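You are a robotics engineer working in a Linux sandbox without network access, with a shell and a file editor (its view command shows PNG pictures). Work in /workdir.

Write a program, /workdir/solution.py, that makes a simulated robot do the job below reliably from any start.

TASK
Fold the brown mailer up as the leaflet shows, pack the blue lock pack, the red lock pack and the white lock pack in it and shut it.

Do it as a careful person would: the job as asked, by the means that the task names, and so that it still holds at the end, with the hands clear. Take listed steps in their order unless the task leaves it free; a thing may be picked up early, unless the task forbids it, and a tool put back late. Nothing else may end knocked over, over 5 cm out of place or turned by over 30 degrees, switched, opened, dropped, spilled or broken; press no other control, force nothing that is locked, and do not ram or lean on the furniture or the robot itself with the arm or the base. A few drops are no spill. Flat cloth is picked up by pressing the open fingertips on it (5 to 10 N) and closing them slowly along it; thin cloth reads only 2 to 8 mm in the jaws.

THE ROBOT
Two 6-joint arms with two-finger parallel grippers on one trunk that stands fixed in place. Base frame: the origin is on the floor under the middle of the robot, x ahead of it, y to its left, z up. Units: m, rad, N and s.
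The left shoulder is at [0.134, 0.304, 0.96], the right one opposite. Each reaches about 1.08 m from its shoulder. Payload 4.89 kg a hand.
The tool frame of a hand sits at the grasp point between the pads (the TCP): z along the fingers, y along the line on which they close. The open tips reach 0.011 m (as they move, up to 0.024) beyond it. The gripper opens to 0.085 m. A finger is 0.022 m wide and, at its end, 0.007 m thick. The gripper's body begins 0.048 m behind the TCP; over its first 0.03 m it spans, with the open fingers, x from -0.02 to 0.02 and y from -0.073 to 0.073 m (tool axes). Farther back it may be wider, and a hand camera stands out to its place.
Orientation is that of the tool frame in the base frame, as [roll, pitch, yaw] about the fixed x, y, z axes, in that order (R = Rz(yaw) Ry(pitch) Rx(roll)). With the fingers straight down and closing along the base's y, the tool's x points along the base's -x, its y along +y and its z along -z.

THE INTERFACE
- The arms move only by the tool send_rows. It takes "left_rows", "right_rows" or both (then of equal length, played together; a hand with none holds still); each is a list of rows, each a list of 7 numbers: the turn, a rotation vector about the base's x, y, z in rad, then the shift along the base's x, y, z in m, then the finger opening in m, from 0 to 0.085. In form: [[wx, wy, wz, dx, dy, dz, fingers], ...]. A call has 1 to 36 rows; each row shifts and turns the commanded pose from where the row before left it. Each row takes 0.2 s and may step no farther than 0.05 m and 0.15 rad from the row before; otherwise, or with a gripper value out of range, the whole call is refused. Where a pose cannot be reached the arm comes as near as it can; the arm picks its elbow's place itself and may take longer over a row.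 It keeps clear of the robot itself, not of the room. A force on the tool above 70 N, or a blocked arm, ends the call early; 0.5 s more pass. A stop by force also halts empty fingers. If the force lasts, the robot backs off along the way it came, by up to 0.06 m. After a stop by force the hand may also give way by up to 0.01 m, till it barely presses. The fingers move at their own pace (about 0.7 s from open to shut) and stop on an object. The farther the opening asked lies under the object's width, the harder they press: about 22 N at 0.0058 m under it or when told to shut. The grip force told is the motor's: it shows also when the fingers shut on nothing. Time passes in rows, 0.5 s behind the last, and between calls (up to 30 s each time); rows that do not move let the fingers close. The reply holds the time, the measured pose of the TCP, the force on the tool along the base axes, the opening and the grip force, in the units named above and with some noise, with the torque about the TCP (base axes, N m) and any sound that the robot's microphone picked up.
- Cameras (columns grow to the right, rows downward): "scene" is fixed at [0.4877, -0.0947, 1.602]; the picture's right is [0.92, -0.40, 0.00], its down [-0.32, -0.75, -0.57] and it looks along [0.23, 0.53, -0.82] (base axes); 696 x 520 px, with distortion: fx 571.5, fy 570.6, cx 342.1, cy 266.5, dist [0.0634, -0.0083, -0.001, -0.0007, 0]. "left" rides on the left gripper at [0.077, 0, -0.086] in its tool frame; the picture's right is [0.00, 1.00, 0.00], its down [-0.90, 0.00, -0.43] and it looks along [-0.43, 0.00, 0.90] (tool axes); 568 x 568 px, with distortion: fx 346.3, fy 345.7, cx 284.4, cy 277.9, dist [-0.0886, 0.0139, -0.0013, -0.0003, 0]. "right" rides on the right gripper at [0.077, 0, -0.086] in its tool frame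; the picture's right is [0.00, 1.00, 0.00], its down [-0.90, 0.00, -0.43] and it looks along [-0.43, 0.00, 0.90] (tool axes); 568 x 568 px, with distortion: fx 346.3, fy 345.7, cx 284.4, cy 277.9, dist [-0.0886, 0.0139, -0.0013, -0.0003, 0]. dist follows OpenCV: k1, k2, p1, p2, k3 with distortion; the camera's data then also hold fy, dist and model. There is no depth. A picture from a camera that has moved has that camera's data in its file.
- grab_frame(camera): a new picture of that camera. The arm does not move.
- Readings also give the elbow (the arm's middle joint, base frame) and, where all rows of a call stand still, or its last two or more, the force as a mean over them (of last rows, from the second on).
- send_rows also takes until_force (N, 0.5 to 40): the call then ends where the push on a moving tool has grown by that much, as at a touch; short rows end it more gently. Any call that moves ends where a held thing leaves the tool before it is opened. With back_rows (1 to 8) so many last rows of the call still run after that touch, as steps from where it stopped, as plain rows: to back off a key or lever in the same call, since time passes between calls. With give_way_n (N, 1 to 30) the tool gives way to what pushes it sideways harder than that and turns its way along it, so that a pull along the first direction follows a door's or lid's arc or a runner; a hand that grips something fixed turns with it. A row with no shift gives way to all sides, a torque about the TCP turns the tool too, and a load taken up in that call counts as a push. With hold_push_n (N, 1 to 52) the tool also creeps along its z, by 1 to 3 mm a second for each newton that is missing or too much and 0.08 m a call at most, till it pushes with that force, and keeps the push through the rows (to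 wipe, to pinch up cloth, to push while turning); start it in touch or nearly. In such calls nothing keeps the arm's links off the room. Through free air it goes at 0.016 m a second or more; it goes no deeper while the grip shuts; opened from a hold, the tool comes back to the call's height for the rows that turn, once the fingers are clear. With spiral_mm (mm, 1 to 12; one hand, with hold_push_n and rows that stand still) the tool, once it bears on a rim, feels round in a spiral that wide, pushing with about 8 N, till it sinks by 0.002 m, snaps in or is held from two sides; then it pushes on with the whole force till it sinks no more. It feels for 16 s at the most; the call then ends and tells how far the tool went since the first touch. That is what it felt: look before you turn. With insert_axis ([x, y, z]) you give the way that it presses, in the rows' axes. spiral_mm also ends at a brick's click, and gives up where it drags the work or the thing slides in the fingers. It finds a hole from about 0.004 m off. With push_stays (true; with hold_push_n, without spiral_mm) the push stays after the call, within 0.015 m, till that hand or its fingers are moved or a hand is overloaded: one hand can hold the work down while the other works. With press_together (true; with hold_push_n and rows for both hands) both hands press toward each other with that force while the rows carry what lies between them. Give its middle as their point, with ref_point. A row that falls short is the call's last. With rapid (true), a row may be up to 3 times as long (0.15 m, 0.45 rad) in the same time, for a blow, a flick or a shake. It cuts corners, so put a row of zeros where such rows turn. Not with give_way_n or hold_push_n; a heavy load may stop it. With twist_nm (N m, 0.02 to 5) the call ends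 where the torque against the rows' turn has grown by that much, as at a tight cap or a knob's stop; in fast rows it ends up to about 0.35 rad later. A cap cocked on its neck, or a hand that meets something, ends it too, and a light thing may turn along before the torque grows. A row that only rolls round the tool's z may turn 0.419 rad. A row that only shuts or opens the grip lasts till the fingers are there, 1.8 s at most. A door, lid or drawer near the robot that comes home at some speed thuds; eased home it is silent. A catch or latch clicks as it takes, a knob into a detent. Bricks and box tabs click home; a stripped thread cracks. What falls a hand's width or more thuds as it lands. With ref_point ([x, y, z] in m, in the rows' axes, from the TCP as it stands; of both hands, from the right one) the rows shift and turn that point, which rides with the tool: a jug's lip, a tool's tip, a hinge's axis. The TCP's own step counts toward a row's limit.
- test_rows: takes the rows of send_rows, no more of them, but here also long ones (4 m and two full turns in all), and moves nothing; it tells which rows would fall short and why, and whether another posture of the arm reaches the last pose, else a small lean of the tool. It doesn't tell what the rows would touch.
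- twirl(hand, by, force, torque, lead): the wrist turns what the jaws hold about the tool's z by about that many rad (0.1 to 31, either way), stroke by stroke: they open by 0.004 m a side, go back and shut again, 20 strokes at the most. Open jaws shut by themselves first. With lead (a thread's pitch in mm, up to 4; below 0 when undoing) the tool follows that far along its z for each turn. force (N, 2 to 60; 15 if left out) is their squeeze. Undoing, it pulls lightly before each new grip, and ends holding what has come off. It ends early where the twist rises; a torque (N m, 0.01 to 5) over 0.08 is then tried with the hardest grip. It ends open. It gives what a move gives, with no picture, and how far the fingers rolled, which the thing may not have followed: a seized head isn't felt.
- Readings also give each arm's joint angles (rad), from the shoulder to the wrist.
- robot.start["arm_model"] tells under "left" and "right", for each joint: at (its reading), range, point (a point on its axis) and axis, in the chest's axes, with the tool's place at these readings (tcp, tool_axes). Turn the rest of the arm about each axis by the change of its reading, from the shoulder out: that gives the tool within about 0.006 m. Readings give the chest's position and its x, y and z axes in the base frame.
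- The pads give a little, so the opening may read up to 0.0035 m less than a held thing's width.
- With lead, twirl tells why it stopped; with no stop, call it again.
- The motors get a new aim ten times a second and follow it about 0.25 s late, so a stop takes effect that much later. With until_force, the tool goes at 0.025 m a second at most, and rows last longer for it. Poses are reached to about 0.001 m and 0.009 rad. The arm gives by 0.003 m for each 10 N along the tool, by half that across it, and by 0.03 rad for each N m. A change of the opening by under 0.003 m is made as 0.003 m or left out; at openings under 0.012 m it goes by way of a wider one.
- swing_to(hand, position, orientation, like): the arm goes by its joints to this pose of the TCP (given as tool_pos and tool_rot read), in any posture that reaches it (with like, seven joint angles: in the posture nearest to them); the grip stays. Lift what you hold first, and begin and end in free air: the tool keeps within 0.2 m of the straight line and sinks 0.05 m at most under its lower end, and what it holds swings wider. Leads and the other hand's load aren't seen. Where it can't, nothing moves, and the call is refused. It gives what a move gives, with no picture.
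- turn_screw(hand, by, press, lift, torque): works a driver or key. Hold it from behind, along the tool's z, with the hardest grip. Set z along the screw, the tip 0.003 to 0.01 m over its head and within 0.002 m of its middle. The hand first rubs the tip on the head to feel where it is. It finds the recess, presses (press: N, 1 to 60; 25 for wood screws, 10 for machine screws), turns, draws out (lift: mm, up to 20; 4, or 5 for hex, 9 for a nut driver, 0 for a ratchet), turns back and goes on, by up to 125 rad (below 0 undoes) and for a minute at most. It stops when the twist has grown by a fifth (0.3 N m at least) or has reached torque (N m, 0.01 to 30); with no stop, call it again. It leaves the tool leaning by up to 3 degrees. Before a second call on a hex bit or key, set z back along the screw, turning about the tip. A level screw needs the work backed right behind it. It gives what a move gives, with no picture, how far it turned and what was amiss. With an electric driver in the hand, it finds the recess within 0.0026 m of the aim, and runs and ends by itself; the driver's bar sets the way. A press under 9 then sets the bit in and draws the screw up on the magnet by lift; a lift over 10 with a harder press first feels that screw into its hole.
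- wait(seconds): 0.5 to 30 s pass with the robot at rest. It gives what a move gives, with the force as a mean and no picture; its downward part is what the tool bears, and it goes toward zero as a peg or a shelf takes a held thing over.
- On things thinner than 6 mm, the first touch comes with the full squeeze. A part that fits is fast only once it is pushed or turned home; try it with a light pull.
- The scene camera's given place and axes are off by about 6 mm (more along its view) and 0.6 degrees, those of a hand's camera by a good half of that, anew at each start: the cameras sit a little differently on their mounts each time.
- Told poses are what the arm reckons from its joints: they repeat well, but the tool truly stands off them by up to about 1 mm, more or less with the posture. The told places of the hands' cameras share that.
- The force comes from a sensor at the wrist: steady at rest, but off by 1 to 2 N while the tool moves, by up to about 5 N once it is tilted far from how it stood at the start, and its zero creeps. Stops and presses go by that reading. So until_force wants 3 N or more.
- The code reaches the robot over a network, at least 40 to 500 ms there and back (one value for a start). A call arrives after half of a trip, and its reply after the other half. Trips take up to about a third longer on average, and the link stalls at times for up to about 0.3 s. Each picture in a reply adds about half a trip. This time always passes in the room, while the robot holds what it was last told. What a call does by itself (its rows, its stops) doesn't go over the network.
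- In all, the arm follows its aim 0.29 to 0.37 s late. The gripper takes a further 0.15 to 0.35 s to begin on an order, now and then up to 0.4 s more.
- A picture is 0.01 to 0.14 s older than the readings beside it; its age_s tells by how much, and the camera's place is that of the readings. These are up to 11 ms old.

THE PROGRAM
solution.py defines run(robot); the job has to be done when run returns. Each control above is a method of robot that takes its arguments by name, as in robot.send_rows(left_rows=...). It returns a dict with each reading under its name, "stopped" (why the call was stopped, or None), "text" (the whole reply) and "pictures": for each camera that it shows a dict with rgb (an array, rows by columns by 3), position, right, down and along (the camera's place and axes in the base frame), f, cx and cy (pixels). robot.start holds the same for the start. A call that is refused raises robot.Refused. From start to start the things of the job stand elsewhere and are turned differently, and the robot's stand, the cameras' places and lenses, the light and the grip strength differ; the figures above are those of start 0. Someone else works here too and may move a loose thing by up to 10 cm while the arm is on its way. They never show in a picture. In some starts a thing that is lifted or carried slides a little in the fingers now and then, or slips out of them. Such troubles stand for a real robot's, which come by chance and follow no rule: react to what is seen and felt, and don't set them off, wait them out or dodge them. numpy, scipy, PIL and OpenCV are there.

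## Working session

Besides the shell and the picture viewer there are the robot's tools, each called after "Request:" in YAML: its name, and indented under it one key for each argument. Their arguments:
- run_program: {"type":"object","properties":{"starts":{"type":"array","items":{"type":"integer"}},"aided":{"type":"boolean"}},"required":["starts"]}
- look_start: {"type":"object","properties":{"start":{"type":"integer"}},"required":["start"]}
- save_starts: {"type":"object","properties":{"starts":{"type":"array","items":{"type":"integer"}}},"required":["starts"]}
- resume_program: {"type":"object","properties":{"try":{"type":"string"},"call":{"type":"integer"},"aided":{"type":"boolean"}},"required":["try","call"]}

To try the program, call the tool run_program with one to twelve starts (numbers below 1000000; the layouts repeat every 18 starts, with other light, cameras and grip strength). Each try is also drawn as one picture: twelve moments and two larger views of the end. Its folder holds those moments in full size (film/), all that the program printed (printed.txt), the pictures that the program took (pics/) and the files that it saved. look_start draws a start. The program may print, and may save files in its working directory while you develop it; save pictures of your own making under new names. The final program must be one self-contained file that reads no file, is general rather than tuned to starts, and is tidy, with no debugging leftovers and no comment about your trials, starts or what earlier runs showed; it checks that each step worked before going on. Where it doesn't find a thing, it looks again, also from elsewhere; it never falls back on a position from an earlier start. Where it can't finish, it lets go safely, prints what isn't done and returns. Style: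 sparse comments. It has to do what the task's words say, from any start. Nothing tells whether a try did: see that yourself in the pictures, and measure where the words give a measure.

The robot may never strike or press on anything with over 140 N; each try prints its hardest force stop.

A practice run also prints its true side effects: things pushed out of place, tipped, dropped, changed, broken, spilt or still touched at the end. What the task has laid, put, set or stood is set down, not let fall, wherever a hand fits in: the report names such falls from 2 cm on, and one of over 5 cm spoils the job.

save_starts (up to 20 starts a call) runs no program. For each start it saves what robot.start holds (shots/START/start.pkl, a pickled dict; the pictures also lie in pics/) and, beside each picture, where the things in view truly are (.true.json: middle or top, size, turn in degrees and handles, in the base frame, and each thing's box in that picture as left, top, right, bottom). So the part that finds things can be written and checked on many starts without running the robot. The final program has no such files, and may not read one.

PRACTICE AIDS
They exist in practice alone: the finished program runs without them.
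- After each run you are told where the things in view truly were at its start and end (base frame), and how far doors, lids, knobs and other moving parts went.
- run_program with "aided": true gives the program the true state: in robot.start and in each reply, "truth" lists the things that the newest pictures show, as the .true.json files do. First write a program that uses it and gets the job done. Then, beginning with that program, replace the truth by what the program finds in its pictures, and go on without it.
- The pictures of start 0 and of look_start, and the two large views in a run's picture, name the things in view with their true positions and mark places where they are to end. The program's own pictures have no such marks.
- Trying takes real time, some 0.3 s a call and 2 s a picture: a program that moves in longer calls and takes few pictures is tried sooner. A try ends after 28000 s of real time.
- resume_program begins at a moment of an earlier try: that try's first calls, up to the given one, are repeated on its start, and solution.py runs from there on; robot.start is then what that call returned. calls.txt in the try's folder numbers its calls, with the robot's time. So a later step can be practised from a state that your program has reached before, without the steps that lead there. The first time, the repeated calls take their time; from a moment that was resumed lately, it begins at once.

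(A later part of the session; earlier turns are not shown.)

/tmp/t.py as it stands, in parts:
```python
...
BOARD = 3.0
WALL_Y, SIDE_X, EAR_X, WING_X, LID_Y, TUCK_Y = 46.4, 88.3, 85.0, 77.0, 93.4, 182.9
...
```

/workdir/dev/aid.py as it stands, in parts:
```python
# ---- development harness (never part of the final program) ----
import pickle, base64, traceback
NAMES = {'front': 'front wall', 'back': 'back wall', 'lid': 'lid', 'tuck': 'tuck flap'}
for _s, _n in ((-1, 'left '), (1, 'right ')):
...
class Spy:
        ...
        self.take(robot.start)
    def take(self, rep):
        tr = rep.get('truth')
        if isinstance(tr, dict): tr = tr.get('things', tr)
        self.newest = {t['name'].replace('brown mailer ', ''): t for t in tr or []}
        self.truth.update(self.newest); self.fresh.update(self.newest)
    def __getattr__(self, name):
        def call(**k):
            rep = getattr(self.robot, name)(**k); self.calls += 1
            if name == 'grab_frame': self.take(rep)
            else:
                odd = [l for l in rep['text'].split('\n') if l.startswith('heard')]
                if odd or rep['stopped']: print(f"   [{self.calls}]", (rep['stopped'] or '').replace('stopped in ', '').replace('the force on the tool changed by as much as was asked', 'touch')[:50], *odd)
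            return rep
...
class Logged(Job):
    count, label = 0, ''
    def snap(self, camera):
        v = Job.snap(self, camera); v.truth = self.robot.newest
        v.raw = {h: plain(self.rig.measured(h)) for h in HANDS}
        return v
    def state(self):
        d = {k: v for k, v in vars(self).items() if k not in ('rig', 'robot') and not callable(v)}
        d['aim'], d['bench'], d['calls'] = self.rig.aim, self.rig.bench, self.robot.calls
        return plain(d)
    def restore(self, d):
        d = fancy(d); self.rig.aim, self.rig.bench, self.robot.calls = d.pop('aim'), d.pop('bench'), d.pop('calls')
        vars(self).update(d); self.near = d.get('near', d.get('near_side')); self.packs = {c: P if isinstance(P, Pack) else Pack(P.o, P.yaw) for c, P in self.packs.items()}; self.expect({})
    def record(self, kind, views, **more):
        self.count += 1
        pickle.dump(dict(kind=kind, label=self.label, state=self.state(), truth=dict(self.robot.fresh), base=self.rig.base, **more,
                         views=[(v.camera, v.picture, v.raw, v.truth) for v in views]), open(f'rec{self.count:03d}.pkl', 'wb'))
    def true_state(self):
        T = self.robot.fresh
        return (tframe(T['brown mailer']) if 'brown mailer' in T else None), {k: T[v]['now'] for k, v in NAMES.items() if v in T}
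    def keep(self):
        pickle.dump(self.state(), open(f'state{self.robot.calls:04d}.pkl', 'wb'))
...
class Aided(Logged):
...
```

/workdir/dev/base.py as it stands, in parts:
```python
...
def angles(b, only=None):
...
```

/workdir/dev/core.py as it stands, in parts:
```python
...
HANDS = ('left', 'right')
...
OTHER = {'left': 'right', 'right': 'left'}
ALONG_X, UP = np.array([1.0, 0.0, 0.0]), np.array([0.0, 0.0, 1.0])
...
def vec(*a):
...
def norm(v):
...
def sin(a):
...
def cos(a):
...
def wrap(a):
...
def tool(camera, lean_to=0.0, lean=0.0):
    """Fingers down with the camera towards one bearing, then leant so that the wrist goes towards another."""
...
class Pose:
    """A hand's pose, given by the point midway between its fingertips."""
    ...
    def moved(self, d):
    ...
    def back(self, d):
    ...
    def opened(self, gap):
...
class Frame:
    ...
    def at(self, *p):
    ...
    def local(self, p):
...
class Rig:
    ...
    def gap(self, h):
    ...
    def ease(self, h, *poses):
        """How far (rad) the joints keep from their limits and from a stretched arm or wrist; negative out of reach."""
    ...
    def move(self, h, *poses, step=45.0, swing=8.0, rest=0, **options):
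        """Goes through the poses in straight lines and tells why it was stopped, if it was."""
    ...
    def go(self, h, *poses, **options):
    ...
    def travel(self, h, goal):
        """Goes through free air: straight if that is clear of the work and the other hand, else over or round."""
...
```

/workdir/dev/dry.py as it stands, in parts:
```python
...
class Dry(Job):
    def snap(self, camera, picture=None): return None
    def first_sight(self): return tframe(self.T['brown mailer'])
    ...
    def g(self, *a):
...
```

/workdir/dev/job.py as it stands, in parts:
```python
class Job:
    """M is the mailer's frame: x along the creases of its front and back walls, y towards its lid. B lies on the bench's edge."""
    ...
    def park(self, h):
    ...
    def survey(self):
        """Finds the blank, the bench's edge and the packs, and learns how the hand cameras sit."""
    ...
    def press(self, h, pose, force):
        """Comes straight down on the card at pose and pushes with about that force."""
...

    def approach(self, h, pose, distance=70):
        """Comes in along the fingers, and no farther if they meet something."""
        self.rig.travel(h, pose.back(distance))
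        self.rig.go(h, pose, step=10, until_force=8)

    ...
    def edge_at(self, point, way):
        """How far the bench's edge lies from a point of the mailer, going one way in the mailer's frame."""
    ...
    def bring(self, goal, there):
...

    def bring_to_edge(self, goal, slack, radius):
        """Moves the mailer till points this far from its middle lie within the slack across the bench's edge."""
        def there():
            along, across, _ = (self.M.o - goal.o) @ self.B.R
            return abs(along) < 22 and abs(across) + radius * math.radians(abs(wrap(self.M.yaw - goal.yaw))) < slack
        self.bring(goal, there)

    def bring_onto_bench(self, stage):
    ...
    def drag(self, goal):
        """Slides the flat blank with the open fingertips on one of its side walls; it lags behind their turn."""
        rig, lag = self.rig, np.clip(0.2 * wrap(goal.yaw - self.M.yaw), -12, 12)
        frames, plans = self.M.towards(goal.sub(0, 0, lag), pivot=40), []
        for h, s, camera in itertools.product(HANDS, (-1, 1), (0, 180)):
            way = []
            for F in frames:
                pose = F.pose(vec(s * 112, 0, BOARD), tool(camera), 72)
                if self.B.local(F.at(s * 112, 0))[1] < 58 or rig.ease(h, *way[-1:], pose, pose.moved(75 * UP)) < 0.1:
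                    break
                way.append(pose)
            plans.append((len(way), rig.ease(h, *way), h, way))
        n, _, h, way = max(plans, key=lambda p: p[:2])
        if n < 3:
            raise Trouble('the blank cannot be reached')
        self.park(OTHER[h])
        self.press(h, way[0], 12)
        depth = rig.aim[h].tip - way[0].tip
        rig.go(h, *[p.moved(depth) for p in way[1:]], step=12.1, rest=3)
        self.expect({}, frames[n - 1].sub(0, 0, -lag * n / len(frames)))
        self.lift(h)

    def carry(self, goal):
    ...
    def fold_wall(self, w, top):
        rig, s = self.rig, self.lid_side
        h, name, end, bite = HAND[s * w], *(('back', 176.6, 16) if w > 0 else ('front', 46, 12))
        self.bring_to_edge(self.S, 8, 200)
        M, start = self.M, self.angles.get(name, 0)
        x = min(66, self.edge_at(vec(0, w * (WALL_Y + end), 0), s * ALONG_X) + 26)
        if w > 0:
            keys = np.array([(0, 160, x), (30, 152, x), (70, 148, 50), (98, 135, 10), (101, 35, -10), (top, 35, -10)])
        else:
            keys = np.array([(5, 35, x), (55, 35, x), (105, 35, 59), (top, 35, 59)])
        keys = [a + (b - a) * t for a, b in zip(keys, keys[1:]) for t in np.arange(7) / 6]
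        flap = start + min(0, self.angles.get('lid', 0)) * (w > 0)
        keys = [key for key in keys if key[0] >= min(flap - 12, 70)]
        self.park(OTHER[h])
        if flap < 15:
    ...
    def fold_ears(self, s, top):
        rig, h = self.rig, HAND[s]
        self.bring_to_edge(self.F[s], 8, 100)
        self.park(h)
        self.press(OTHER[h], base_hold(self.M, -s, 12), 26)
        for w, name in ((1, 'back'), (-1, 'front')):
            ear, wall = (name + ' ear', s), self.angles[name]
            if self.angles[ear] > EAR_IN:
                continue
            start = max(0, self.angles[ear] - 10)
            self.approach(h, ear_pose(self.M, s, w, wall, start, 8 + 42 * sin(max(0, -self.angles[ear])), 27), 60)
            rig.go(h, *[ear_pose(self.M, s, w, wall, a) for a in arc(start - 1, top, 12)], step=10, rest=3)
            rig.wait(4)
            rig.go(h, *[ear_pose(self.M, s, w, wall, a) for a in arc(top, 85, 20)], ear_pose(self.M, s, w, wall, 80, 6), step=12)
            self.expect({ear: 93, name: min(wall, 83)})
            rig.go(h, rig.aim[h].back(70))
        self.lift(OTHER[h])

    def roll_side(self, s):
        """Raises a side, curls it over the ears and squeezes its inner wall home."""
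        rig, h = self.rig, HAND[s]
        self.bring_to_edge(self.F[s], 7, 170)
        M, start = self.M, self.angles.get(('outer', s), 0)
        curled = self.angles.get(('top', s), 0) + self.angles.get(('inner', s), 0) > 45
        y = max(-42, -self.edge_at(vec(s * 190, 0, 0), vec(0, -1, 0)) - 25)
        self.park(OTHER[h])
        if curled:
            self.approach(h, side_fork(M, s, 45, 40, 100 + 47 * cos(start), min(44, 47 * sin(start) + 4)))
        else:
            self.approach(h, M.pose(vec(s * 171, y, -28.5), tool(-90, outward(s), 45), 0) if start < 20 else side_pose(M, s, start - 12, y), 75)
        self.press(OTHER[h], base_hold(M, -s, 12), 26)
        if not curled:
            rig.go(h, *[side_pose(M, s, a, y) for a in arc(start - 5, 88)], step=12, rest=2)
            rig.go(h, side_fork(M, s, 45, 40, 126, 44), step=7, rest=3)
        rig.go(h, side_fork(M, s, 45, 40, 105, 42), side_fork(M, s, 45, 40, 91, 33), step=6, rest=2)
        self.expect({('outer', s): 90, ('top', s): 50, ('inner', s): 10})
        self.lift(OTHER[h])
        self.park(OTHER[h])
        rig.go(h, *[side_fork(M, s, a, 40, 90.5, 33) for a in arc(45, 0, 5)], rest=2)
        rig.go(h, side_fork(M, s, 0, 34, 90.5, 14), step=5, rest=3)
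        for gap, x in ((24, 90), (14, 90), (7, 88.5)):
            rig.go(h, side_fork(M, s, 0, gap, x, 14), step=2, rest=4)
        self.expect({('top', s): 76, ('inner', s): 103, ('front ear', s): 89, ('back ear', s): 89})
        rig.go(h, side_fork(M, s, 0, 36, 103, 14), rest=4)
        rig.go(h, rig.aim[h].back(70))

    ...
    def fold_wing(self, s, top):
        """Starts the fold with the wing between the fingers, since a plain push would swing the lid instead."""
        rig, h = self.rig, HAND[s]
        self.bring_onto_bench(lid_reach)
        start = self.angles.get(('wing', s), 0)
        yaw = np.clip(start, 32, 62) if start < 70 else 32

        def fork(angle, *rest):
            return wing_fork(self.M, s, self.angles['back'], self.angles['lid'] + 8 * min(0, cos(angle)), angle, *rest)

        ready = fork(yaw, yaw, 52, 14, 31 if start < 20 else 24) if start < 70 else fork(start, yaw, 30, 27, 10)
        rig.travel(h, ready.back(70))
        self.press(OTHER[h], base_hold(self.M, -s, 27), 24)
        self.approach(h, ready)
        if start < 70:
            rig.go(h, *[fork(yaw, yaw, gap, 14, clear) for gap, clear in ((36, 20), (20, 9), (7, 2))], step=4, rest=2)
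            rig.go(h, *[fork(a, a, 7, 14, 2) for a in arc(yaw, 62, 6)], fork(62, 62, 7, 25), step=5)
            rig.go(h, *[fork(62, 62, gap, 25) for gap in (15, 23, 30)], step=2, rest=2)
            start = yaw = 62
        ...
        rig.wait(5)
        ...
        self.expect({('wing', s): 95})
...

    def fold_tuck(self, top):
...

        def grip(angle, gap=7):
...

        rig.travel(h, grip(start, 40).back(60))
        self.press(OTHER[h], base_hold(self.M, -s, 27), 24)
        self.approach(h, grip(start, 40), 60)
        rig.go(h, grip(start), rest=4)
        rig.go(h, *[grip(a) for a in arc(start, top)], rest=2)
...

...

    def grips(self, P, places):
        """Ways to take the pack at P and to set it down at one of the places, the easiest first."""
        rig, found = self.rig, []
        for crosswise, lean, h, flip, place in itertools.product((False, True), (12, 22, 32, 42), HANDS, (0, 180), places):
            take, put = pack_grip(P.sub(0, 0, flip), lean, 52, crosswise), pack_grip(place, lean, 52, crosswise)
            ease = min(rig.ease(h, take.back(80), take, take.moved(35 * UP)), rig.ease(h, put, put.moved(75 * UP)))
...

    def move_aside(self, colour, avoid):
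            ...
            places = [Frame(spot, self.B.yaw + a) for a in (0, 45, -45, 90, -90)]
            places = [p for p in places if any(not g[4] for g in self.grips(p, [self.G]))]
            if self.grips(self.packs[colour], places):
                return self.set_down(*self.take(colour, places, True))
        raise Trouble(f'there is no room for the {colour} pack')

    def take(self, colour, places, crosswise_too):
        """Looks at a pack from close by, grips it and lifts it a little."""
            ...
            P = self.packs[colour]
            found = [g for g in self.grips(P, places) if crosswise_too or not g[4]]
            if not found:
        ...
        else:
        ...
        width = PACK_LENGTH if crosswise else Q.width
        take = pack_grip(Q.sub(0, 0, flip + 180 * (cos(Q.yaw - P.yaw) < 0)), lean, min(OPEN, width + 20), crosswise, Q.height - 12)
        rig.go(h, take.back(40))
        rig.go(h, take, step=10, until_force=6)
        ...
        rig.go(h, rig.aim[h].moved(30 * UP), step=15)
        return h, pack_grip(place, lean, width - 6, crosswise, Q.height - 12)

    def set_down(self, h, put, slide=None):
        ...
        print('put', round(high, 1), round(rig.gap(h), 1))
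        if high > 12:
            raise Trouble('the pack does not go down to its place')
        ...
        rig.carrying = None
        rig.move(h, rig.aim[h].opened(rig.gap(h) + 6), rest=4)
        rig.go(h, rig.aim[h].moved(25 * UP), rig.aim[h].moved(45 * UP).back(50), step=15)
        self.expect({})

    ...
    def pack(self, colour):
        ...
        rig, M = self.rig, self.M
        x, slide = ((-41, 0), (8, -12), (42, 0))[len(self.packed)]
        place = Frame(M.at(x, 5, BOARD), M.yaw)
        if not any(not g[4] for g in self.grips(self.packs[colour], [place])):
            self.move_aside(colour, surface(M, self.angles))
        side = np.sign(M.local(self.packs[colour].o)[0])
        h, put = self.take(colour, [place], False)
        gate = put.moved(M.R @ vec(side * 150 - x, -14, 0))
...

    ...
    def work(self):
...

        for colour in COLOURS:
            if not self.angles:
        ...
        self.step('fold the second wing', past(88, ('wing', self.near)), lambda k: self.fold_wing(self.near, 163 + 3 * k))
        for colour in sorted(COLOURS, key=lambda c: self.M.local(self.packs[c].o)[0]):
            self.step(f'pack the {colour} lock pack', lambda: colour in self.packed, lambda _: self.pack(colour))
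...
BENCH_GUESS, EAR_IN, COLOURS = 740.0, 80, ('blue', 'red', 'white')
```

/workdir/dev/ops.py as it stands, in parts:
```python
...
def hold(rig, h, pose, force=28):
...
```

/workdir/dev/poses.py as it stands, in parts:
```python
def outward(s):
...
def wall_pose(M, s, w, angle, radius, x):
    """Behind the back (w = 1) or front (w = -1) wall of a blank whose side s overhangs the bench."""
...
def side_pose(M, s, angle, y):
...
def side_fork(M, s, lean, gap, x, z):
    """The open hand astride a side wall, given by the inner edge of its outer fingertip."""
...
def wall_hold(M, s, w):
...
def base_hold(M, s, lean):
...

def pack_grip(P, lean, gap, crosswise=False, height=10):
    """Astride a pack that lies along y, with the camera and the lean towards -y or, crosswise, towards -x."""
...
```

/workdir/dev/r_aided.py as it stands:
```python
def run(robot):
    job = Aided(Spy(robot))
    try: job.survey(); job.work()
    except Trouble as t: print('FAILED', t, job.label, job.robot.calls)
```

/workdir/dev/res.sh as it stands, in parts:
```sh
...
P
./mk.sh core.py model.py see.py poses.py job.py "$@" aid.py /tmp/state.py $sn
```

```bash
cd /workdir/dev; python3 - <<'E'
s=open('job.py').read()
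def rep(a,b):
    global s
    assert s.count(a)==1,(s.count(a),a)
    s=s.replace(a,b)
rep("""    def approach(self, h, pose, distance=70):
        \"\"\"Comes in along the fingers, and no farther if they meet something.\"\"\"
        self.rig.travel(h, pose.back(distance))
""","""    def approach(self, h, pose, distance=70, hold=None):
        \"\"\"Comes in along the fingers, and no farther if they meet something. Before that the other hand takes its hold.\"\"\"
        self.rig.travel(h, pose.back(distance))
        if hold:
            self.press(OTHER[h], *hold)
""")
rep("""        self.bring_to_edge(self.S, 8, 200)
        M, start = self.M, self.angles.get(name, 0)
        x = min(66, self.edge_at(vec(0, w * (WALL_Y + end), 0), s * ALONG_X) + 26)
""","""
        def inset(y):
            return self.edge_at(vec(0, y, 0), s * ALONG_X)

        self.bring(self.S, lambda: self.near_to(self.S, 25, 6) and all(27 < inset(y) < 45 - 3 * w for y in (0, w * (WALL_Y + end))))
        M, start = self.M, self.angles.get(name, 0)
        x = min(69 - 3 * w, inset(w * (WALL_Y + end)) + 26)
""")
rep("""        self.park(OTHER[h])
        if flap < 15:
            self.approach(h, Pose(M.at(s * x, w * (WALL_Y + end - bite), -13.5 - bite), wall_pose(M, s, w, 0, 0, 0).R, 0), 75)
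        else:
            self.approach(h, wall_pose(M, s, w, keys[0][0] - 8, *keys[0][1:]))
        self.press(OTHER[h], wall_hold(M, s, w), 28 if w > 0 else 36)
""","""        under = Pose(M.at(s * x, w * (WALL_Y + end - bite), -16 - bite), wall_pose(M, s, w, 0, 0, 0).R, 0)
        self.park(OTHER[h])
        self.approach(h, under if flap < 15 else wall_pose(M, s, w, keys[0][0] - 8, *keys[0][1:]), 80, (wall_hold(M, s, w), 32 - 4 * w))
""")
rep("""        self.park(OTHER[h])
        if curled:
            self.approach(h, side_fork(M, s, 45, 40, 100 + 47 * cos(start), min(44, 47 * sin(start) + 4)))
        else:
            self.approach(h, M.pose(vec(s * 171, y, -28.5), tool(-90, outward(s), 45), 0) if start < 20 else side_pose(M, s, start - 12, y), 75)
        self.press(OTHER[h], base_hold(M, -s, 12), 26)
""","""        if curled:
            ready = side_fork(M, s, 45, 40, 100 + 47 * cos(start), min(44, 47 * sin(start) + 4))
        else:
            ready = M.pose(vec(s * 171, y, -31), tool(-90, outward(s), 45), 0) if start < 20 else side_pose(M, s, start - 12, y)
        self.park(OTHER[h])
        self.approach(h, ready, 80, (base_hold(M, -s, 12), 26))
""")
rep("""        rig.travel(h, ready.back(70))
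        self.press(OTHER[h], base_hold(self.M, -s, 27), 24)
        self.approach(h, ready)
""","""        self.approach(h, ready, 70, (base_hold(self.M, -s, 27), 24))
""")
rep("""        rig.travel(h, grip(start, 40).back(60))
        self.press(OTHER[h], base_hold(self.M, -s, 27), 24)
        self.approach(h, grip(start, 40), 60)
""","""        self.approach(h, grip(start, 40), 60, (base_hold(self.M, -s, 27), 24))
""")
rep("""    def bring_to_edge(self, goal, slack, radius):
        \"\"\"Moves the mailer till points this far from its middle lie within the slack across the bench's edge.\"\"\"
        def there():
            along, across, _ = (self.M.o - goal.o) @ self.B.R
            return abs(along) < 22 and abs(across) + radius * math.radians(abs(wrap(self.M.yaw - goal.yaw))) < slack
        self.bring(goal, there)
""","""    def near_to(self, goal, distance, angle):
        return norm(self.M.o - goal.o) < distance and abs(wrap(self.M.yaw - goal.yaw)) < angle

    def bring_to_edge(self, s, x):
        \"\"\"Moves the tray till its front overhangs the bench as far as a finger needs, out to x on side s.\"\"\"
        self.bring(self.F[s], lambda: self.near_to(self.F[s], 24, 5) and all(3 < self.edge_at(vec(a, 0, 0), vec(0, -1, 0)) < 18 for a in (0, s * x)))
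""")
rep("self.bring_to_edge(self.F[s], 8, 100)","self.bring_to_edge(s, 110)")
rep("self.bring_to_edge(self.F[s], 7, 170)","self.bring_to_edge(s, 180)")
rep("""        for h, s, camera in itertools.product(HANDS, (-1, 1), (0, 180)):
            way = []
            for F in frames:
                pose = F.pose(vec(s * 112, 0, BOARD), tool(camera), 72)
                if self.B.local(F.at(s * 112, 0))[1] < 58 or rig.ease(h, *way[-1:], pose, pose.moved(75 * UP)) < 0.1:
                    break
""","""        y, gap = (0, 72) if self.angles.get('back', 0) < 30 else (-16, 46)
        for h, s, camera in itertools.product(HANDS, (-1, 1), (0, 180)):
            way = []
            for F in frames:
                pose = F.pose(vec(s * 112, y, BOARD), tool(camera), gap)
                if self.B.local(pose.tip)[1] < 58 or abs(wrap(F.yaw - self.M.yaw)) > 80 or rig.ease(h, *way[-1:], pose, pose.moved(75 * UP)) < 0.1:
                    break
""")
# packs
rep("""    def grips(self, P, places):
        \"\"\"Ways to take the pack at P and to set it down at one of the places, the easiest first.\"\"\"
        rig, found = self.rig, []
        for crosswise, lean, h, flip, place in itertools.product((False, True), (12, 22, 32, 42), HANDS, (0, 180), places):
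""","""    def grips(self, P, places, in_box=False):
        \"\"\"Ways to take the pack at P and to set it down at one of the places, the easiest first.\"\"\"
        rig, found = self.rig, []
        styles = [(False, 12), (False, 22)] if in_box else itertools.product((False, True), (12, 22, 32, 42))
        for (crosswise, lean), h, flip, place in itertools.product(styles, HANDS, (0, 180), places):
""")
rep("if any(not g[4] for g in self.grips(p, [self.G]))]","if self.grips(p, [self.G], True)]")
rep("self.take(colour, places, True))","self.take(colour, places, False))")
rep("def take(self, colour, places, crosswise_too):","def take(self, colour, places, in_box):")
rep("found = [g for g in self.grips(P, places) if crosswise_too or not g[4]]","found = self.grips(P, places, in_box)")
rep("crosswise, Q.height - 12)\n        rig.go(h, take.back(40))","crosswise, Q.height - 8)\n        rig.go(h, take.back(40))")
rep("return h, pack_grip(place, lean, width - 6, crosswise, Q.height - 12)","return h, pack_grip(place, lean, width - 6, crosswise, Q.height - 8)")
rep("if high > 12:","if high > 15:")
rep("rig.move(h, rig.aim[h].opened(rig.gap(h) + 6), rest=4)\n        rig.go(h, rig.aim[h].moved(25 * UP)","rig.move(h, rig.aim[h].opened(rig.gap(h) + 4.5), rest=4)\n        rig.go(h, rig.aim[h].moved(25 * UP)")
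rep("((-41, 0), (8, -12), (42, 0))","((-39, 0), (11, -15), (43, 0))")
rep("if not any(not g[4] for g in self.grips(self.packs[colour], [place])):","if not self.grips(self.packs[colour], [place], True):")
rep("self.take(colour, [place], False)","self.take(colour, [place], True)")
rep("for colour in sorted(COLOURS, key=lambda c: self.M.local(self.packs[c].o)[0]):","for colour in COLOURS:")
open('job.py','w').write(s)
s=open('poses.py').read()
rep("crosswise=False, height=10):","crosswise=False, height=14):")
open('poses.py','w').write(s)
E
sed -i 's/    def snap(self, camera, picture=None): return None/    def snap(self, camera): return None/' dry.py
(python3 dry.py 0 1 2 3 4 5 6 7 8 > /tmp/d1.txt 2>&1 &  python3 dry.py 9 10 11 12 13 14 15 16 17 > /tmp/d2.txt 2>&1; wait); cat /tmp/d1.txt /tmp/d2.txt | cut -c1-400
```

```text
0 t=709  [-376, -376, -346, -346, -356] 0 -1 -1 [] roll_side1:0.53/6/low5 roll_side-1:0.37/6/low5 shut:0.42/-4
1 t=781  [-425, -425, -335, -445, -405] 15 -1 1 ['move_asidere', 'move_asidebl'] roll_side1:0.25/6/low5 roll_side-1:0.16/6/low5 shut:0.19/-4
2 t=734  [-323, -323, -323, -323, -323] 0 -1 -1 ['move_asidewh'] roll_side1:0.51/6/low5 roll_side-1:0.52/6/low5 packbl:0.68/112/back19 shut:0.44/-4
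3 t=731  [-381, -381, -351, -351, -361] 0 -1 -1 ['move_asidebl'] roll_side1:0.51/6/low5 roll_side-1:0.33/6/low5 shut:0.42/-4
4 t=716  [-363, -363, -353, -353, -363] 0 -1 -1 [] roll_side1:0.49/6/low5 roll_side-1:0.32/6/low5 shut:0.42/-4
5 t=768  [-390, -390, -350, -350, -370] 5 -1 -1 ['move_asidebl', 'move_asidere'] roll_side1:0.51/6/low5 roll_side-1:0.34/6/low5 shut:0.42/-4
6 t=687  [356, 356, 346, 346, 356] 0 1 1 [] roll_side1:0.37/6/low5 roll_side-1:0.53/6/low5 shut:0.42/-4
7 t=716  [-392, -392, -352, -352, -372] 5 -1 -1 [] roll_side1:0.50/6/low5 roll_side-1:0.33/6/low5 packbl:0.61/111/back9 shut:0.42/-4
8 t=716  [-365, -365, -355, -355, -365] 0 -1 -1 ['move_asidere'] roll_side1:0.48/6/low5 roll_side-1:0.30/6/low5 shut:0.42/-4
9 t=733  [-362, -362, -352, -352, -362] 0 -1 -1 ['move_asidewh'] roll_side1:0.50/6/low5 roll_side-1:0.33/6/low5 shut:0.42/-4
10 t=708  [-336, -336, -336, -336, -336] 0 -1 -1 [] roll_side1:0.52/6/low5 roll_side-1:0.44/6/low5 packwh:0.43/112/back-10 shut:0.43/-4
11 t=779  [-356, -366, -286, -446, -356] 10 -1 1 ['move_asidebl', 'move_asidere'] roll_side1:0.25/6/low5 roll_side-1:0.40/6/low5 shut:0.31/-4
12 t=738  [-315, -315, -315, -315, -315] 0 -1 -1 ['move_asidere'] roll_side1:0.51/6/low5 roll_side-1:0.56/6/low5 shut:0.44/-4
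13 t=770  [-402, -402, -302, -442, -402] 15 -1 1 ['move_asidere', 'move_asidebl'] roll_side1:0.25/6/low5 roll_side-1:0.33/6/low5 packbl:0.05/35 shut:0.21/-4
14 t=806  [-413, -413, -303, -443, -413] 15 -1 1 ['move_asidebl', 'move_asidere'] roll_side1:0.25/6/low5 roll_side-1:0.33/6/low5 shut:0.10/-4
15 t=710  [-405, -405, -355, -355, -365] 0 -1 -1 [] roll_side1:0.48/6/low5 roll_side-1:0.30/6/low5 shut:0.42/-4
16 t=731  [356, 356, 346, 346, 356] 0 1 1 ['move_asidewh'] roll_side1:0.37/6/low5 roll_side-1:0.53/6/low5 shut:0.42/-4
17 t=739  [-409, -299, -359, -359, -369] 5 -1 -1 ['move_asidere'] roll_side1:0.46/6/low5 roll_side-1:0.27/6/low5 shut:0.42/-4
```

```bash
cd /workdir/dev; python3 - <<'E'
s=open('aid.py').read()
s=s.replace("import pickle, base64, traceback\n","""import pickle, base64, traceback, builtins
def print(*a, **k):
    with open('log.txt', 'a') as f: builtins.print(*a, file=f)
""")
s=s.replace("""                if odd or rep['stopped']: print(""","""                if odd or rep['stopped'] and ('left the tool' not in rep['stopped'] or self.loud()): print(""")
s=s.replace("""    def take(self, rep):
        tr =""","""    def loud(self): return False
    def take(self, rep):
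        tr =""")
s=s.replace("""    count, label = 0, ''
""","""    count, label = 0, ''
    def __init__(self, robot):
        Job.__init__(self, robot); robot.loud = lambda: self.rig.carrying
""")
open('aid.py','w').write(s)
open('r_aided.py','w').write('''def run(robot):
    job = Aided(Spy(robot))
    try: job.survey(); job.work(); builtins.print('DONE')
    except Trouble as t: builtins.print('FAILED', t, job.label, job.robot.calls)
''')
E
./mk.sh core.py model.py see.py poses.py job.py aid.py r_aided.py
```

```text
(no output)
```

Request:
run_program:
  starts: [22,29,28,31,25,20,21,30,32,34]
  aided: true

```text
start 22: the program ran to its end; ended at 786 s after 342 calls; force stops 0; side effects: none; picture: runs/036_start22/film.png
truly, at the start (base frame, m): brown mailer middle [0.749, 0.364, 0.741], turned 129.0 degrees; blue lock pack middle [0.834, 0.676, 0.751], turned 10.0 degrees; brown mailer inside top [0.745, 0.361, 0.743], turned 129.0 degrees; red lock pack middle [0.79, 0.009, 0.751], turned 37.0 degrees; white lock pack middle [0.752, 0.118, 0.751], turned 116.0 degrees; black rotor middle [0.667, -0.085, 0.749], turned -78.0 degrees; brown mailer right lid wing middle [0.582, 0.349, 0.741], turned to 0.0 degrees (shut 90.0, open 0.0); brown mailer tuck flap middle [0.59, 0.236, 0.741], turned to -0.0 degrees (shut 90.0, open 0.0); brown mailer right inner wall middle [0.645, 0.492, 0.741], turned to 0.0 degrees (shut 90.0, open 0.0); brown mailer right back ear middle [0.63, 0.402, 0.741], turned to 0.0 degrees (shut 90.0, open 0.0); brown mailer left lid wing middle [0.699, 0.204, 0.741], turned to 0.0 degrees (shut 90.0, open 0.0); brown mailer right wall top middle [0.661, 0.472, 0.741], turned to 0.0 degrees (shut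 90.0, open 0.0); brown mailer right outer wall middle [0.678, 0.451, 0.741], turned to -0.0 degrees (shut 90.0, open 0.0); round metal liner middle [0.797, -0.095, 0.748], turned -90.0 degrees; white baffle ring middle [0.677, -0.22, 0.746], turned -90.0 degrees; brown mailer lid middle [0.641, 0.277, 0.741], turned to -0.0 degrees (shut 90.0, open 0.0)
truly, at the end (base frame, m): brown mailer middle [0.583, 0.354, 0.741], turned -90.0 degrees; blue lock pack middle [0.834, 0.676, 0.751], turned 10.0 degrees; brown mailer inside top [0.587, 0.354, 0.743], turned -90.0 degrees; red lock pack middle [0.79, 0.009, 0.751], turned 37.0 degrees; white lock pack middle [0.752, 0.118, 0.751], turned 116.0 degrees; brown mailer tuck flap middle [0.675, 0.354, 0.889], turned to -1.2 degrees (shut 90.0, open 0.0); brown mailer right lid wing middle [0.649, 0.261, 0.83], turned to 0.0 degrees (shut 90.0, open 0.0); brown mailer left lid wing middle [0.648, 0.448, 0.83], turned to 0.0 degrees (shut 90.0, open 0.0); brown mailer lid middle [0.648, 0.354, 0.83], turned to -22.1 degrees (shut 90.0, open 0.0); brown mailer right wall top middle [0.583, 0.269, 0.788], turned to 94.0 degrees (shut 90.0, open 0.0); brown mailer right inner wall middle [0.583, 0.273, 0.765], turned to 85.1 degrees (shut 90.0, open 0.0); brown mailer right outer wall middle [0.583, 0.266, 0.765], turned to 89.4 degrees (shut 90.0, open 0.0); brown mailer right front ear middle [0.556, 0.269, 0.764], turned to 89.3 degrees (shut 90.0, open 0.0); brown mailer left front ear middle [0.555, 0.438, 0.764], turned to 91.7 degrees (shut 90.0, open 0.0); brown mailer right back ear middle [0.611, 0.269, 0.764], turned to 89.3 degrees (shut 90.0, open 0.0); brown mailer left back ear middle [0.61, 0.438, 0.764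], turned to 93.2 degrees (shut 90.0, open 0.0)
truly, parts that move: brown mailer right lid wing turns from 90 (shut) to 0 (open) degrees: 0 at the start, 0 to 0 on the way, 0 at the end; brown mailer tuck flap turns from 90 (shut) to 0 (open) degrees: -0 at the start, -1.3 to 1.4 on the way, -1.2 at the end; brown mailer right inner wall turns from 90 (shut) to 0 (open) degrees: 0 at the start, 0 to 109.7 on the way, 85.1 at the end; brown mailer right back ear turns from 90 (shut) to 0 (open) degrees: 0 at the start, -63.7 to 159.2 on the way, 89.3 at the end; brown mailer left lid wing turns from 90 (shut) to 0 (open) degrees: 0 at the start, 0 to 0 on the way, 0 at the end; brown mailer right wall top turns from 90 (shut) to 0 (open) degrees: 0 at the start, 0 to 94 on the way, 94 at the end; brown mailer right outer wall turns from 90 (shut) to 0 (open) degrees: -0 at the start, -0 to 90.9 on the way, 89.4 at the end; brown mailer lid turns from 90 (shut) to 0 (open) degrees: -0 at the start, -43.5 to 5.8 on the way, -22.1 at the end
FAILED could not roll the left side over roll_side -1 342

start 29: the program ran to its end; ended at 392 s after 187 calls; force stops 0; side effects: none; picture: runs/036_start29/film.png
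truly, at the start (base frame, m): brown mailer middle [0.747, -0.244, 0.741], turned -95.0 degrees; blue lock pack middle [0.935, -0.077, 0.751], turned 172.0 degrees; brown mailer inside top [0.751, -0.244, 0.743], turned -95.0 degrees; red lock pack middle [0.59, -0.411, 0.751], turned -164.0 degrees; white lock pack middle [0.657, -0.485, 0.751], turned 38.0 degrees; black rotor middle [0.447, -0.496, 0.749], turned -123.0 degrees; white baffle ring middle [0.359, -0.599, 0.746], turned -135.0 degrees; brown mailer left front ear middle [0.689, -0.133, 0.741], turned to -0.0 degrees (shut 90.0, open 0.0); round metal liner middle [0.532, -0.595, 0.748], turned -135.0 degrees; clear drum middle [0.45, -0.719, 0.78], turned -135.0 degrees; brown mailer left inner wall middle [0.763, -0.08, 0.741], turned to 0.0 degrees (shut 90.0, open 0.0); brown mailer left wall top middle [0.761, -0.106, 0.741], turned to -0.0 degrees (shut 90.0, open 0.0); brown mailer left outer wall middle [0.758, -0.132, 0.741], turned to -0.0 degrees (shut 90.0, open 0.0); brown mailer front wall middle [0.678, -0.237, 0.741], turned to 0.0 degrees (shut 90.0, open 0.0); brown mailer left back ear middle [0.826, -0.146, 0.741], turned to 0.0 degrees (shut 90.0, open 0.0); brown mailer right front ear middle [0.669, -0.342, 0.741], turned to -0.0 degrees (shut 90.0, open 0.0)
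truly, at the end (base frame, m): brown mailer middle [0.695, -0.172, 0.741], turned -45.0 degrees; blue lock pack middle [0.943, 0.03, 0.751], turned 87.0 degrees; brown mailer inside top [0.698, -0.169, 0.743], turned -45.0 degrees; red lock pack middle [0.59, -0.411, 0.751], turned -164.0 degrees; white lock pack middle [0.657, -0.485, 0.751], turned 38.0 degrees; brown mailer tuck flap middle [0.774, -0.095, 0.882], turned to -1.2 degrees (shut 90.0, open 0.0); brown mailer lid middle [0.75, -0.119, 0.827], turned to -23.5 degrees (shut 90.0, open 0.0); brown mailer left lid wing middle [0.684, -0.052, 0.827], turned to 0.0 degrees (shut 90.0, open 0.0); brown mailer right lid wing middle [0.816, -0.185, 0.827], turned to 0.0 degrees (shut 90.0, open 0.0); brown mailer back wall middle [0.731, -0.137, 0.765], turned to 82.3 degrees (shut 90.0, open 0.0); brown mailer left back ear middle [0.668, -0.058, 0.762], turned to -37.1 degrees (shut 90.0, open 0.0); brown mailer right back ear middle [0.81, -0.201, 0.762], turned to -37.1 degrees (shut 90.0, open 0.0); brown mailer left outer wall middle [0.617, -0.093, 0.741], turned to -0.2 degrees (shut 90.0, open 0.0); brown mailer right outer wall middle [0.774, -0.252, 0.742], turned to 0.1 degrees (shut 90.0, open 0.0); brown mailer left wall top middle [0.598, -0.073, 0.741], turned to -0.0 degrees (shut 90.0, open 0.0); brown mailer front wall middle [0.646, -0.221, 0.742], turned to 0.2 degrees (shut 90.0, open 0.0)
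truly, parts that move: brown mailer left front ear turns from 90 (shut) to 0 (open) degrees: -0 at the start, -0 to -0 on the way, 0 at the end; brown mailer left inner wall turns from 90 (shut) to 0 (open) degrees: 0 at the start, 0 to 0 on the way, -0 at the end; brown mailer left wall top turns from 90 (shut) to 0 (open) degrees: -0 at the start, -0 to -0 on the way, -0 at the end; brown mailer left outer wall turns from 90 (shut) to 0 (open) degrees: -0 at the start, -0.2 to -0 on the way, -0.2 at the end; brown mailer front wall turns from 90 (shut) to 0 (open) degrees: 0 at the start, 0 to 0.3 on the way, 0.2 at the end; brown mailer left back ear turns from 90 (shut) to 0 (open) degrees: 0 at the start, -66.6 to 0 on the way, -37.1 at the end; brown mailer right front ear turns from 90 (shut) to 0 (open) degrees: -0 at the start, -0 to -0 on the way, 0 at the end; brown mailer left lid wing turns from 90 (shut) to 0 (open) degrees: 0 at the start, 0 to 0 on the way, 0 at the end
FAILED could not raise the front wall fold_wall -1 164 187

start 28: the program ran to its end; ended at 1059 s after 446 calls; force stops 0; side effects: none; picture: runs/036_start28/film.png
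truly, at the start (base frame, m): brown mailer middle [0.665, 0.336, 0.741], turned -101.0 degrees; blue lock pack middle [0.829, 0.575, 0.751], turned -55.0 degrees; brown mailer inside top [0.669, 0.335, 0.743], turned -101.0 degrees; red lock pack middle [0.794, 0.07, 0.751], turned 123.0 degrees; white lock pack middle [0.931, 0.016, 0.751], turned -49.0 degrees; black rotor middle [0.667, -0.085, 0.749], turned -78.0 degrees; white baffle ring middle [0.677, -0.22, 0.746], turned -90.0 degrees; brown mailer right inner wall middle [0.634, 0.174, 0.741], turned to 0.0 degrees (shut 90.0, open 0.0); round metal liner middle [0.797, -0.095, 0.748], turned -90.0 degrees; brown mailer right wall top middle [0.639, 0.2, 0.741], turned to 0.0 degrees (shut 90.0, open 0.0); brown mailer left front ear middle [0.617, 0.452, 0.741], turned to -0.0 degrees (shut 90.0, open 0.0); brown mailer right outer wall middle [0.644, 0.226, 0.741], turned to -0.0 degrees (shut 90.0, open 0.0); brown mailer right front ear middle [0.578, 0.246, 0.741], turned to -0.0 degrees (shut 90.0, open 0.0); brown mailer front wall middle [0.596, 0.349, 0.741], turned to 0.0 degrees (shut 90.0, open 0.0); brown mailer left wall top middle [0.691, 0.473, 0.741], turned to 0.0 degrees (shut 90.0, open 0.0); brown mailer left outer wall middle [0.686, 0.446, 0.741], turned to -0.0 degrees (shut 90.0, open 0.0)
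truly, at the end (base frame, m): brown mailer inside top [0.637, 0.336, 0.743], turned -92.0 degrees; brown mailer back wall middle [0.679, 0.335, 0.765], turned to 91.2 degrees (shut 90.0, open 0.0); brown mailer lid middle [0.633, 0.336, 0.786], turned to 91.5 degrees (shut 90.0, open 0.0); brown mailer right wall top middle [0.63, 0.251, 0.788], turned to 93.9 degrees (shut 90.0, open 0.0); brown mailer left wall top middle [0.636, 0.422, 0.788], turned to 94.5 degrees (shut 90.0, open 0.0); brown mailer right lid wing middle [0.631, 0.262, 0.77], turned to 97.6 degrees (shut 90.0, open 0.0); brown mailer left lid wing middle [0.636, 0.412, 0.77], turned to 93.8 degrees (shut 90.0, open 0.0); brown mailer right inner wall middle [0.63, 0.255, 0.765], turned to 85.2 degrees (shut 90.0, open 0.0); brown mailer left inner wall middle [0.636, 0.418, 0.765], turned to 84.6 degrees (shut 90.0, open 0.0); brown mailer right outer wall middle [0.63, 0.248, 0.765], turned to 89.4 degrees (shut 90.0, open 0.0); brown mailer left outer wall middle [0.636, 0.425, 0.765], turned to 89.4 degrees (shut 90.0, open 0.0); brown mailer tuck flap middle [0.589, 0.338, 0.764], turned to 87.9 degrees (shut 90.0, open 0.0); brown mailer front wall middle [0.586, 0.338, 0.765], turned to 89.3 degrees (shut 90.0, open 0.0); leaflet middle [1.046, 0.34, 0.873], turned -90.0 degrees; black rotor middle [0.667, -0.085, 0.749], turned -78.0 degrees; round metal liner middle [0.797, -0.095, 0.748], turned -90.0 degrees
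truly, parts that move: brown mailer right inner wall turns from 90 (shut) to 0 (open) degrees: 0 at the start, 0 to 109.7 on the way, 85.2 at the end; brown mailer right wall top turns from 90 (shut) to 0 (open) degrees: 0 at the start, 0 to 94 on the way, 93.9 at the end; brown mailer left front ear turns from 90 (shut) to 0 (open) degrees: -0 at the start, -68.5 to 160.6 on the way, 89.4 at the end; brown mailer right outer wall turns from 90 (shut) to 0 (open) degrees: -0 at the start, -0 to 91.1 on the way, 89.4 at the end; brown mailer right front ear turns from 90 (shut) to 0 (open) degrees: -0 at the start, -68.5 to 160.6 on the way, 89.9 at the end; brown mailer front wall turns from 90 (shut) to 0 (open) degrees: 0 at the start, 0 to 157.7 on the way, 89.3 at the end; brown mailer left wall top turns from 90 (shut) to 0 (open) degrees: 0 at the start, 0 to 99.3 on the way, 94.5 at the end; brown mailer left outer wall turns from 90 (shut) to 0 (open) degrees: -0 at the start, -0.1 to 90.7 on the way, 89.4 at the end
DONE

start 31: the program ran to its end; ended at 1064 s after 540 calls; force stops 0; side effects: none; picture: runs/036_start31/film.png
truly, at the start (base frame, m): brown mailer middle [0.84, -0.271, 0.741], turned 22.0 degrees; blue lock pack middle [1.009, -0.033, 0.751], turned 115.0 degrees; brown mailer inside top [0.838, -0.268, 0.743], turned 22.0 degrees; red lock pack middle [0.596, -0.307, 0.751], turned 130.0 degrees; white lock pack middle [0.737, -0.522, 0.751], turned -144.0 degrees; brown mailer tuck flap middle [0.764, -0.083, 0.741], turned to -0.0 degrees (shut 90.0, open 0.0); white baffle ring middle [0.429, -0.528, 0.746], turned -135.0 degrees; black rotor middle [0.518, -0.426, 0.749], turned -123.0 degrees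; clear drum middle [0.521, -0.649, 0.78], turned -135.0 degrees; brown mailer left lid wing middle [0.701, -0.177, 0.741], turned to 0.0 degrees (shut 90.0, open 0.0); round metal liner middle [0.602, -0.525, 0.748], turned -135.0 degrees; brown mailer lid middle [0.788, -0.143, 0.741], turned to -0.0 degrees (shut 90.0, open 0.0); brown mailer right lid wing middle [0.875, -0.108, 0.741], turned to 0.0 degrees (shut 90.0, open 0.0); brown mailer left back ear middle [0.717, -0.247, 0.741], turned to 0.0 degrees (shut 90.0, open 0.0); brown mailer back wall middle [0.813, -0.206, 0.741], turned to -0.0 degrees (shut 90.0, open 0.0); brown mailer left inner wall middle [0.687, -0.333, 0.741], turned to 0.0 degrees (shut 90.0, open 0.0)
truly, at the end (base frame, m): brown mailer inside top [0.744, -0.169, 0.743], turned -120.0 degrees; brown mailer back wall middle [0.78, -0.19, 0.765], turned to 91.2 degrees (shut 90.0, open 0.0); brown mailer lid middle [0.741, -0.167, 0.786], turned to 91.5 degrees (shut 90.0, open 0.0); brown mailer left wall top middle [0.784, -0.093, 0.788], turned to 94.6 degrees (shut 90.0, open 0.0); brown mailer right wall top middle [0.698, -0.24, 0.788], turned to 94.0 degrees (shut 90.0, open 0.0); brown mailer left lid wing middle [0.78, -0.101, 0.77], turned to 93.1 degrees (shut 90.0, open 0.0); brown mailer right lid wing middle [0.703, -0.232, 0.77], turned to 94.1 degrees (shut 90.0, open 0.0); brown mailer left inner wall middle [0.782, -0.096, 0.765], turned to 84.5 degrees (shut 90.0, open 0.0); brown mailer right inner wall middle [0.7, -0.237, 0.765], turned to 85.2 degrees (shut 90.0, open 0.0); brown mailer left outer wall middle [0.785, -0.09, 0.765], turned to 89.4 degrees (shut 90.0, open 0.0); brown mailer right outer wall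 middle [0.696, -0.243, 0.765], turned to 89.4 degrees (shut 90.0, open 0.0); brown mailer tuck flap middle [0.703, -0.145, 0.764], turned to 87.9 degrees (shut 90.0, open 0.0); brown mailer front wall middle [0.7, -0.143, 0.765], turned to 89.3 degrees (shut 90.0, open 0.0); leaflet middle [1.051, -0.429, 0.873], turned -137.0 degrees; black rotor middle [0.518, -0.426, 0.749], turned -123.0 degrees; round metal liner middle [0.602, -0.525, 0.748], turned -135.0 degrees
truly, parts that move: brown mailer tuck flap turns from 90 (shut) to 0 (open) degrees: -0 at the start, -1 to 113 on the way, 87.9 at the end; brown mailer left lid wing turns from 90 (shut) to 0 (open) degrees: 0 at the start, 0 to 160.1 on the way, 93.1 at the end; brown mailer lid turns from 90 (shut) to 0 (open) degrees: -0 at the start, -44.3 to 91.5 on the way, 91.5 at the end; brown mailer right lid wing turns from 90 (shut) to 0 (open) degrees: 0 at the start, 0 to 160.4 on the way, 94.1 at the end; brown mailer left back ear turns from 90 (shut) to 0 (open) degrees: 0 at the start, -63.6 to 161.2 on the way, 89.3 at the end; brown mailer back wall turns from 90 (shut) to 0 (open) degrees: -0 at the start, -0 to 156 on the way, 91.2 at the end; brown mailer left inner wall turns from 90 (shut) to 0 (open) degrees: 0 at the start, -0.1 to 108.5 on the way, 84.5 at the end; brown mailer left wall top turns from 90 (shut) to 0 (open) degrees: 0 at the start, 0 to 99.3 on the way, 94.6 at the end
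DONE

start 25: the program ran to its end; ended at 417 s after 181 calls; force stops 0; side effects: none; picture: runs/036_start25/film.png
truly, at the start (base frame, m): brown mailer middle [0.708, 0.392, 0.741], turned -118.0 degrees; blue lock pack middle [0.904, 0.606, 0.751], turned -155.0 degrees; brown mailer inside top [0.711, 0.39, 0.743], turned -118.0 degrees; red lock pack middle [0.809, 0.154, 0.751], turned 105.0 degrees; white lock pack middle [0.793, 0.064, 0.751], turned -61.0 degrees; brown mailer front wall middle [0.647, 0.426, 0.741], turned to 0.0 degrees (shut 90.0, open 0.0); brown mailer left front ear middle [0.698, 0.517, 0.741], turned to -0.0 degrees (shut 90.0, open 0.0); brown mailer right front ear middle [0.598, 0.333, 0.741], turned to -0.0 degrees (shut 90.0, open 0.0); black rotor middle [0.667, -0.035, 0.749], turned -78.0 degrees; brown mailer left outer wall middle [0.761, 0.491, 0.741], turned to -0.0 degrees (shut 90.0, open 0.0); brown mailer left wall top middle [0.774, 0.514, 0.741], turned to 0.0 degrees (shut 90.0, open 0.0); brown mailer left inner wall middle [0.787, 0.537, 0.741], turned to 0.0 degrees (shut 90.0, open 0.0); brown mailer right outer wall middle [0.654, 0.294, 0.741], turned to -0.0 degrees (shut 90.0, open 0.0); white baffle ring middle [0.677, -0.17, 0.746], turned -90.0 degrees; brown mailer right wall top middle [0.642, 0.27, 0.741], turned to 0.0 degrees (shut 90.0, open 0.0); brown mailer back wall middle [0.77, 0.359, 0.741], turned to -0.0 degrees (shut 90.0, open 0.0)
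truly, at the end (base frame, m): brown mailer middle [0.613, 0.399, 0.741], turned -2.0 degrees; blue lock pack middle [0.904, 0.606, 0.751], turned -155.0 degrees; brown mailer inside top [0.613, 0.403, 0.743], turned -2.0 degrees; red lock pack middle [0.809, 0.154, 0.751], turned 105.0 degrees; white lock pack middle [0.793, 0.064, 0.751], turned -61.0 degrees; brown mailer tuck flap middle [0.617, 0.507, 0.883], turned to -1.4 degrees (shut 90.0, open 0.0); brown mailer lid middle [0.615, 0.474, 0.827], turned to -21.6 degrees (shut 90.0, open 0.0); brown mailer left lid wing middle [0.522, 0.478, 0.828], turned to 0.0 degrees (shut 90.0, open 0.0); brown mailer right lid wing middle [0.709, 0.471, 0.828], turned to 0.0 degrees (shut 90.0, open 0.0); brown mailer back wall middle [0.615, 0.448, 0.765], turned to 81.8 degrees (shut 90.0, open 0.0); brown mailer left back ear middle [0.514, 0.463, 0.762], turned to -35.2 degrees (shut 90.0, open 0.0); brown mailer right back ear middle [0.716, 0.456, 0.762], turned to -35.2 degrees (shut 90.0, open 0.0); brown mailer left outer wall middle [0.501, 0.402, 0.741], turned to -0.1 degrees (shut 90.0, open 0.0); brown mailer right outer wall middle [0.725, 0.395, 0.742], turned to 0.0 degrees (shut 90.0, open 0.0); brown mailer front wall middle [0.611, 0.329, 0.742], turned to 0.5 degrees (shut 90.0, open 0.0); brown mailer left wall top middle [0.474, 0.403, 0.741], turned to 0.0 degrees (shut 90.0, open 0.0)
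truly, parts that move: brown mailer front wall turns from 90 (shut) to 0 (open) degrees: 0 at the start, 0 to 1.4 on the way, 0.5 at the end; brown mailer left front ear turns from 90 (shut) to 0 (open) degrees: -0 at the start, -0 to -0 on the way, -0 at the end; brown mailer right front ear turns from 90 (shut) to 0 (open) degrees: -0 at the start, -0 to -0 on the way, 0 at the end; brown mailer left outer wall turns from 90 (shut) to 0 (open) degrees: -0 at the start, -0.1 to -0 on the way, -0.1 at the end; brown mailer left wall top turns from 90 (shut) to 0 (open) degrees: 0 at the start, 0 to 0 on the way, 0 at the end; brown mailer left inner wall turns from 90 (shut) to 0 (open) degrees: 0 at the start, 0 to 0 on the way, -0 at the end; brown mailer right outer wall turns from 90 (shut) to 0 (open) degrees: -0 at the start, -0 to -0 on the way, 0 at the end; brown mailer right wall top turns from 90 (shut) to 0 (open) degrees: 0 at the start, 0 to 0.1 on the way, 0.1 at the end
FAILED could not raise the front wall fold_wall -1 164 181

start 20: the program ran to its end; ended at 746 s after 323 calls; force stops 0; side effects: none; picture: runs/036_start20/film.png
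truly, at the start (base frame, m): brown mailer middle [0.718, 0.323, 0.741], turned -89.0 degrees; blue lock pack middle [0.888, 0.533, 0.751], turned 10.0 degrees; brown mailer inside top [0.722, 0.323, 0.743], turned -89.0 degrees; red lock pack middle [0.863, 0.027, 0.751], turned -157.0 degrees; white lock pack middle [0.794, 0.117, 0.751], turned 163.0 degrees; brown mailer left front ear middle [0.647, 0.426, 0.741], turned to -0.0 degrees (shut 90.0, open 0.0); black rotor middle [0.667, -0.085, 0.749], turned -78.0 degrees; brown mailer front wall middle [0.648, 0.322, 0.741], turned to 0.0 degrees (shut 90.0, open 0.0); brown mailer left outer wall middle [0.716, 0.435, 0.741], turned to -0.0 degrees (shut 90.0, open 0.0); brown mailer left wall top middle [0.715, 0.462, 0.741], turned to 0.0 degrees (shut 90.0, open 0.0); brown mailer left inner wall middle [0.715, 0.488, 0.741], turned to 0.0 degrees (shut 90.0, open 0.0); white baffle ring middle [0.677, -0.22, 0.746], turned -90.0 degrees; brown mailer right front ear middle [0.651, 0.217, 0.741], turned to -0.0 degrees (shut 90.0, open 0.0); brown mailer left back ear middle [0.784, 0.429, 0.741], turned to 0.0 degrees (shut 90.0, open 0.0); round metal liner middle [0.797, -0.095, 0.748], turned -90.0 degrees; brown mailer back wall middle [0.788, 0.324, 0.741], turned to -0.0 degrees (shut 90.0, open 0.0)
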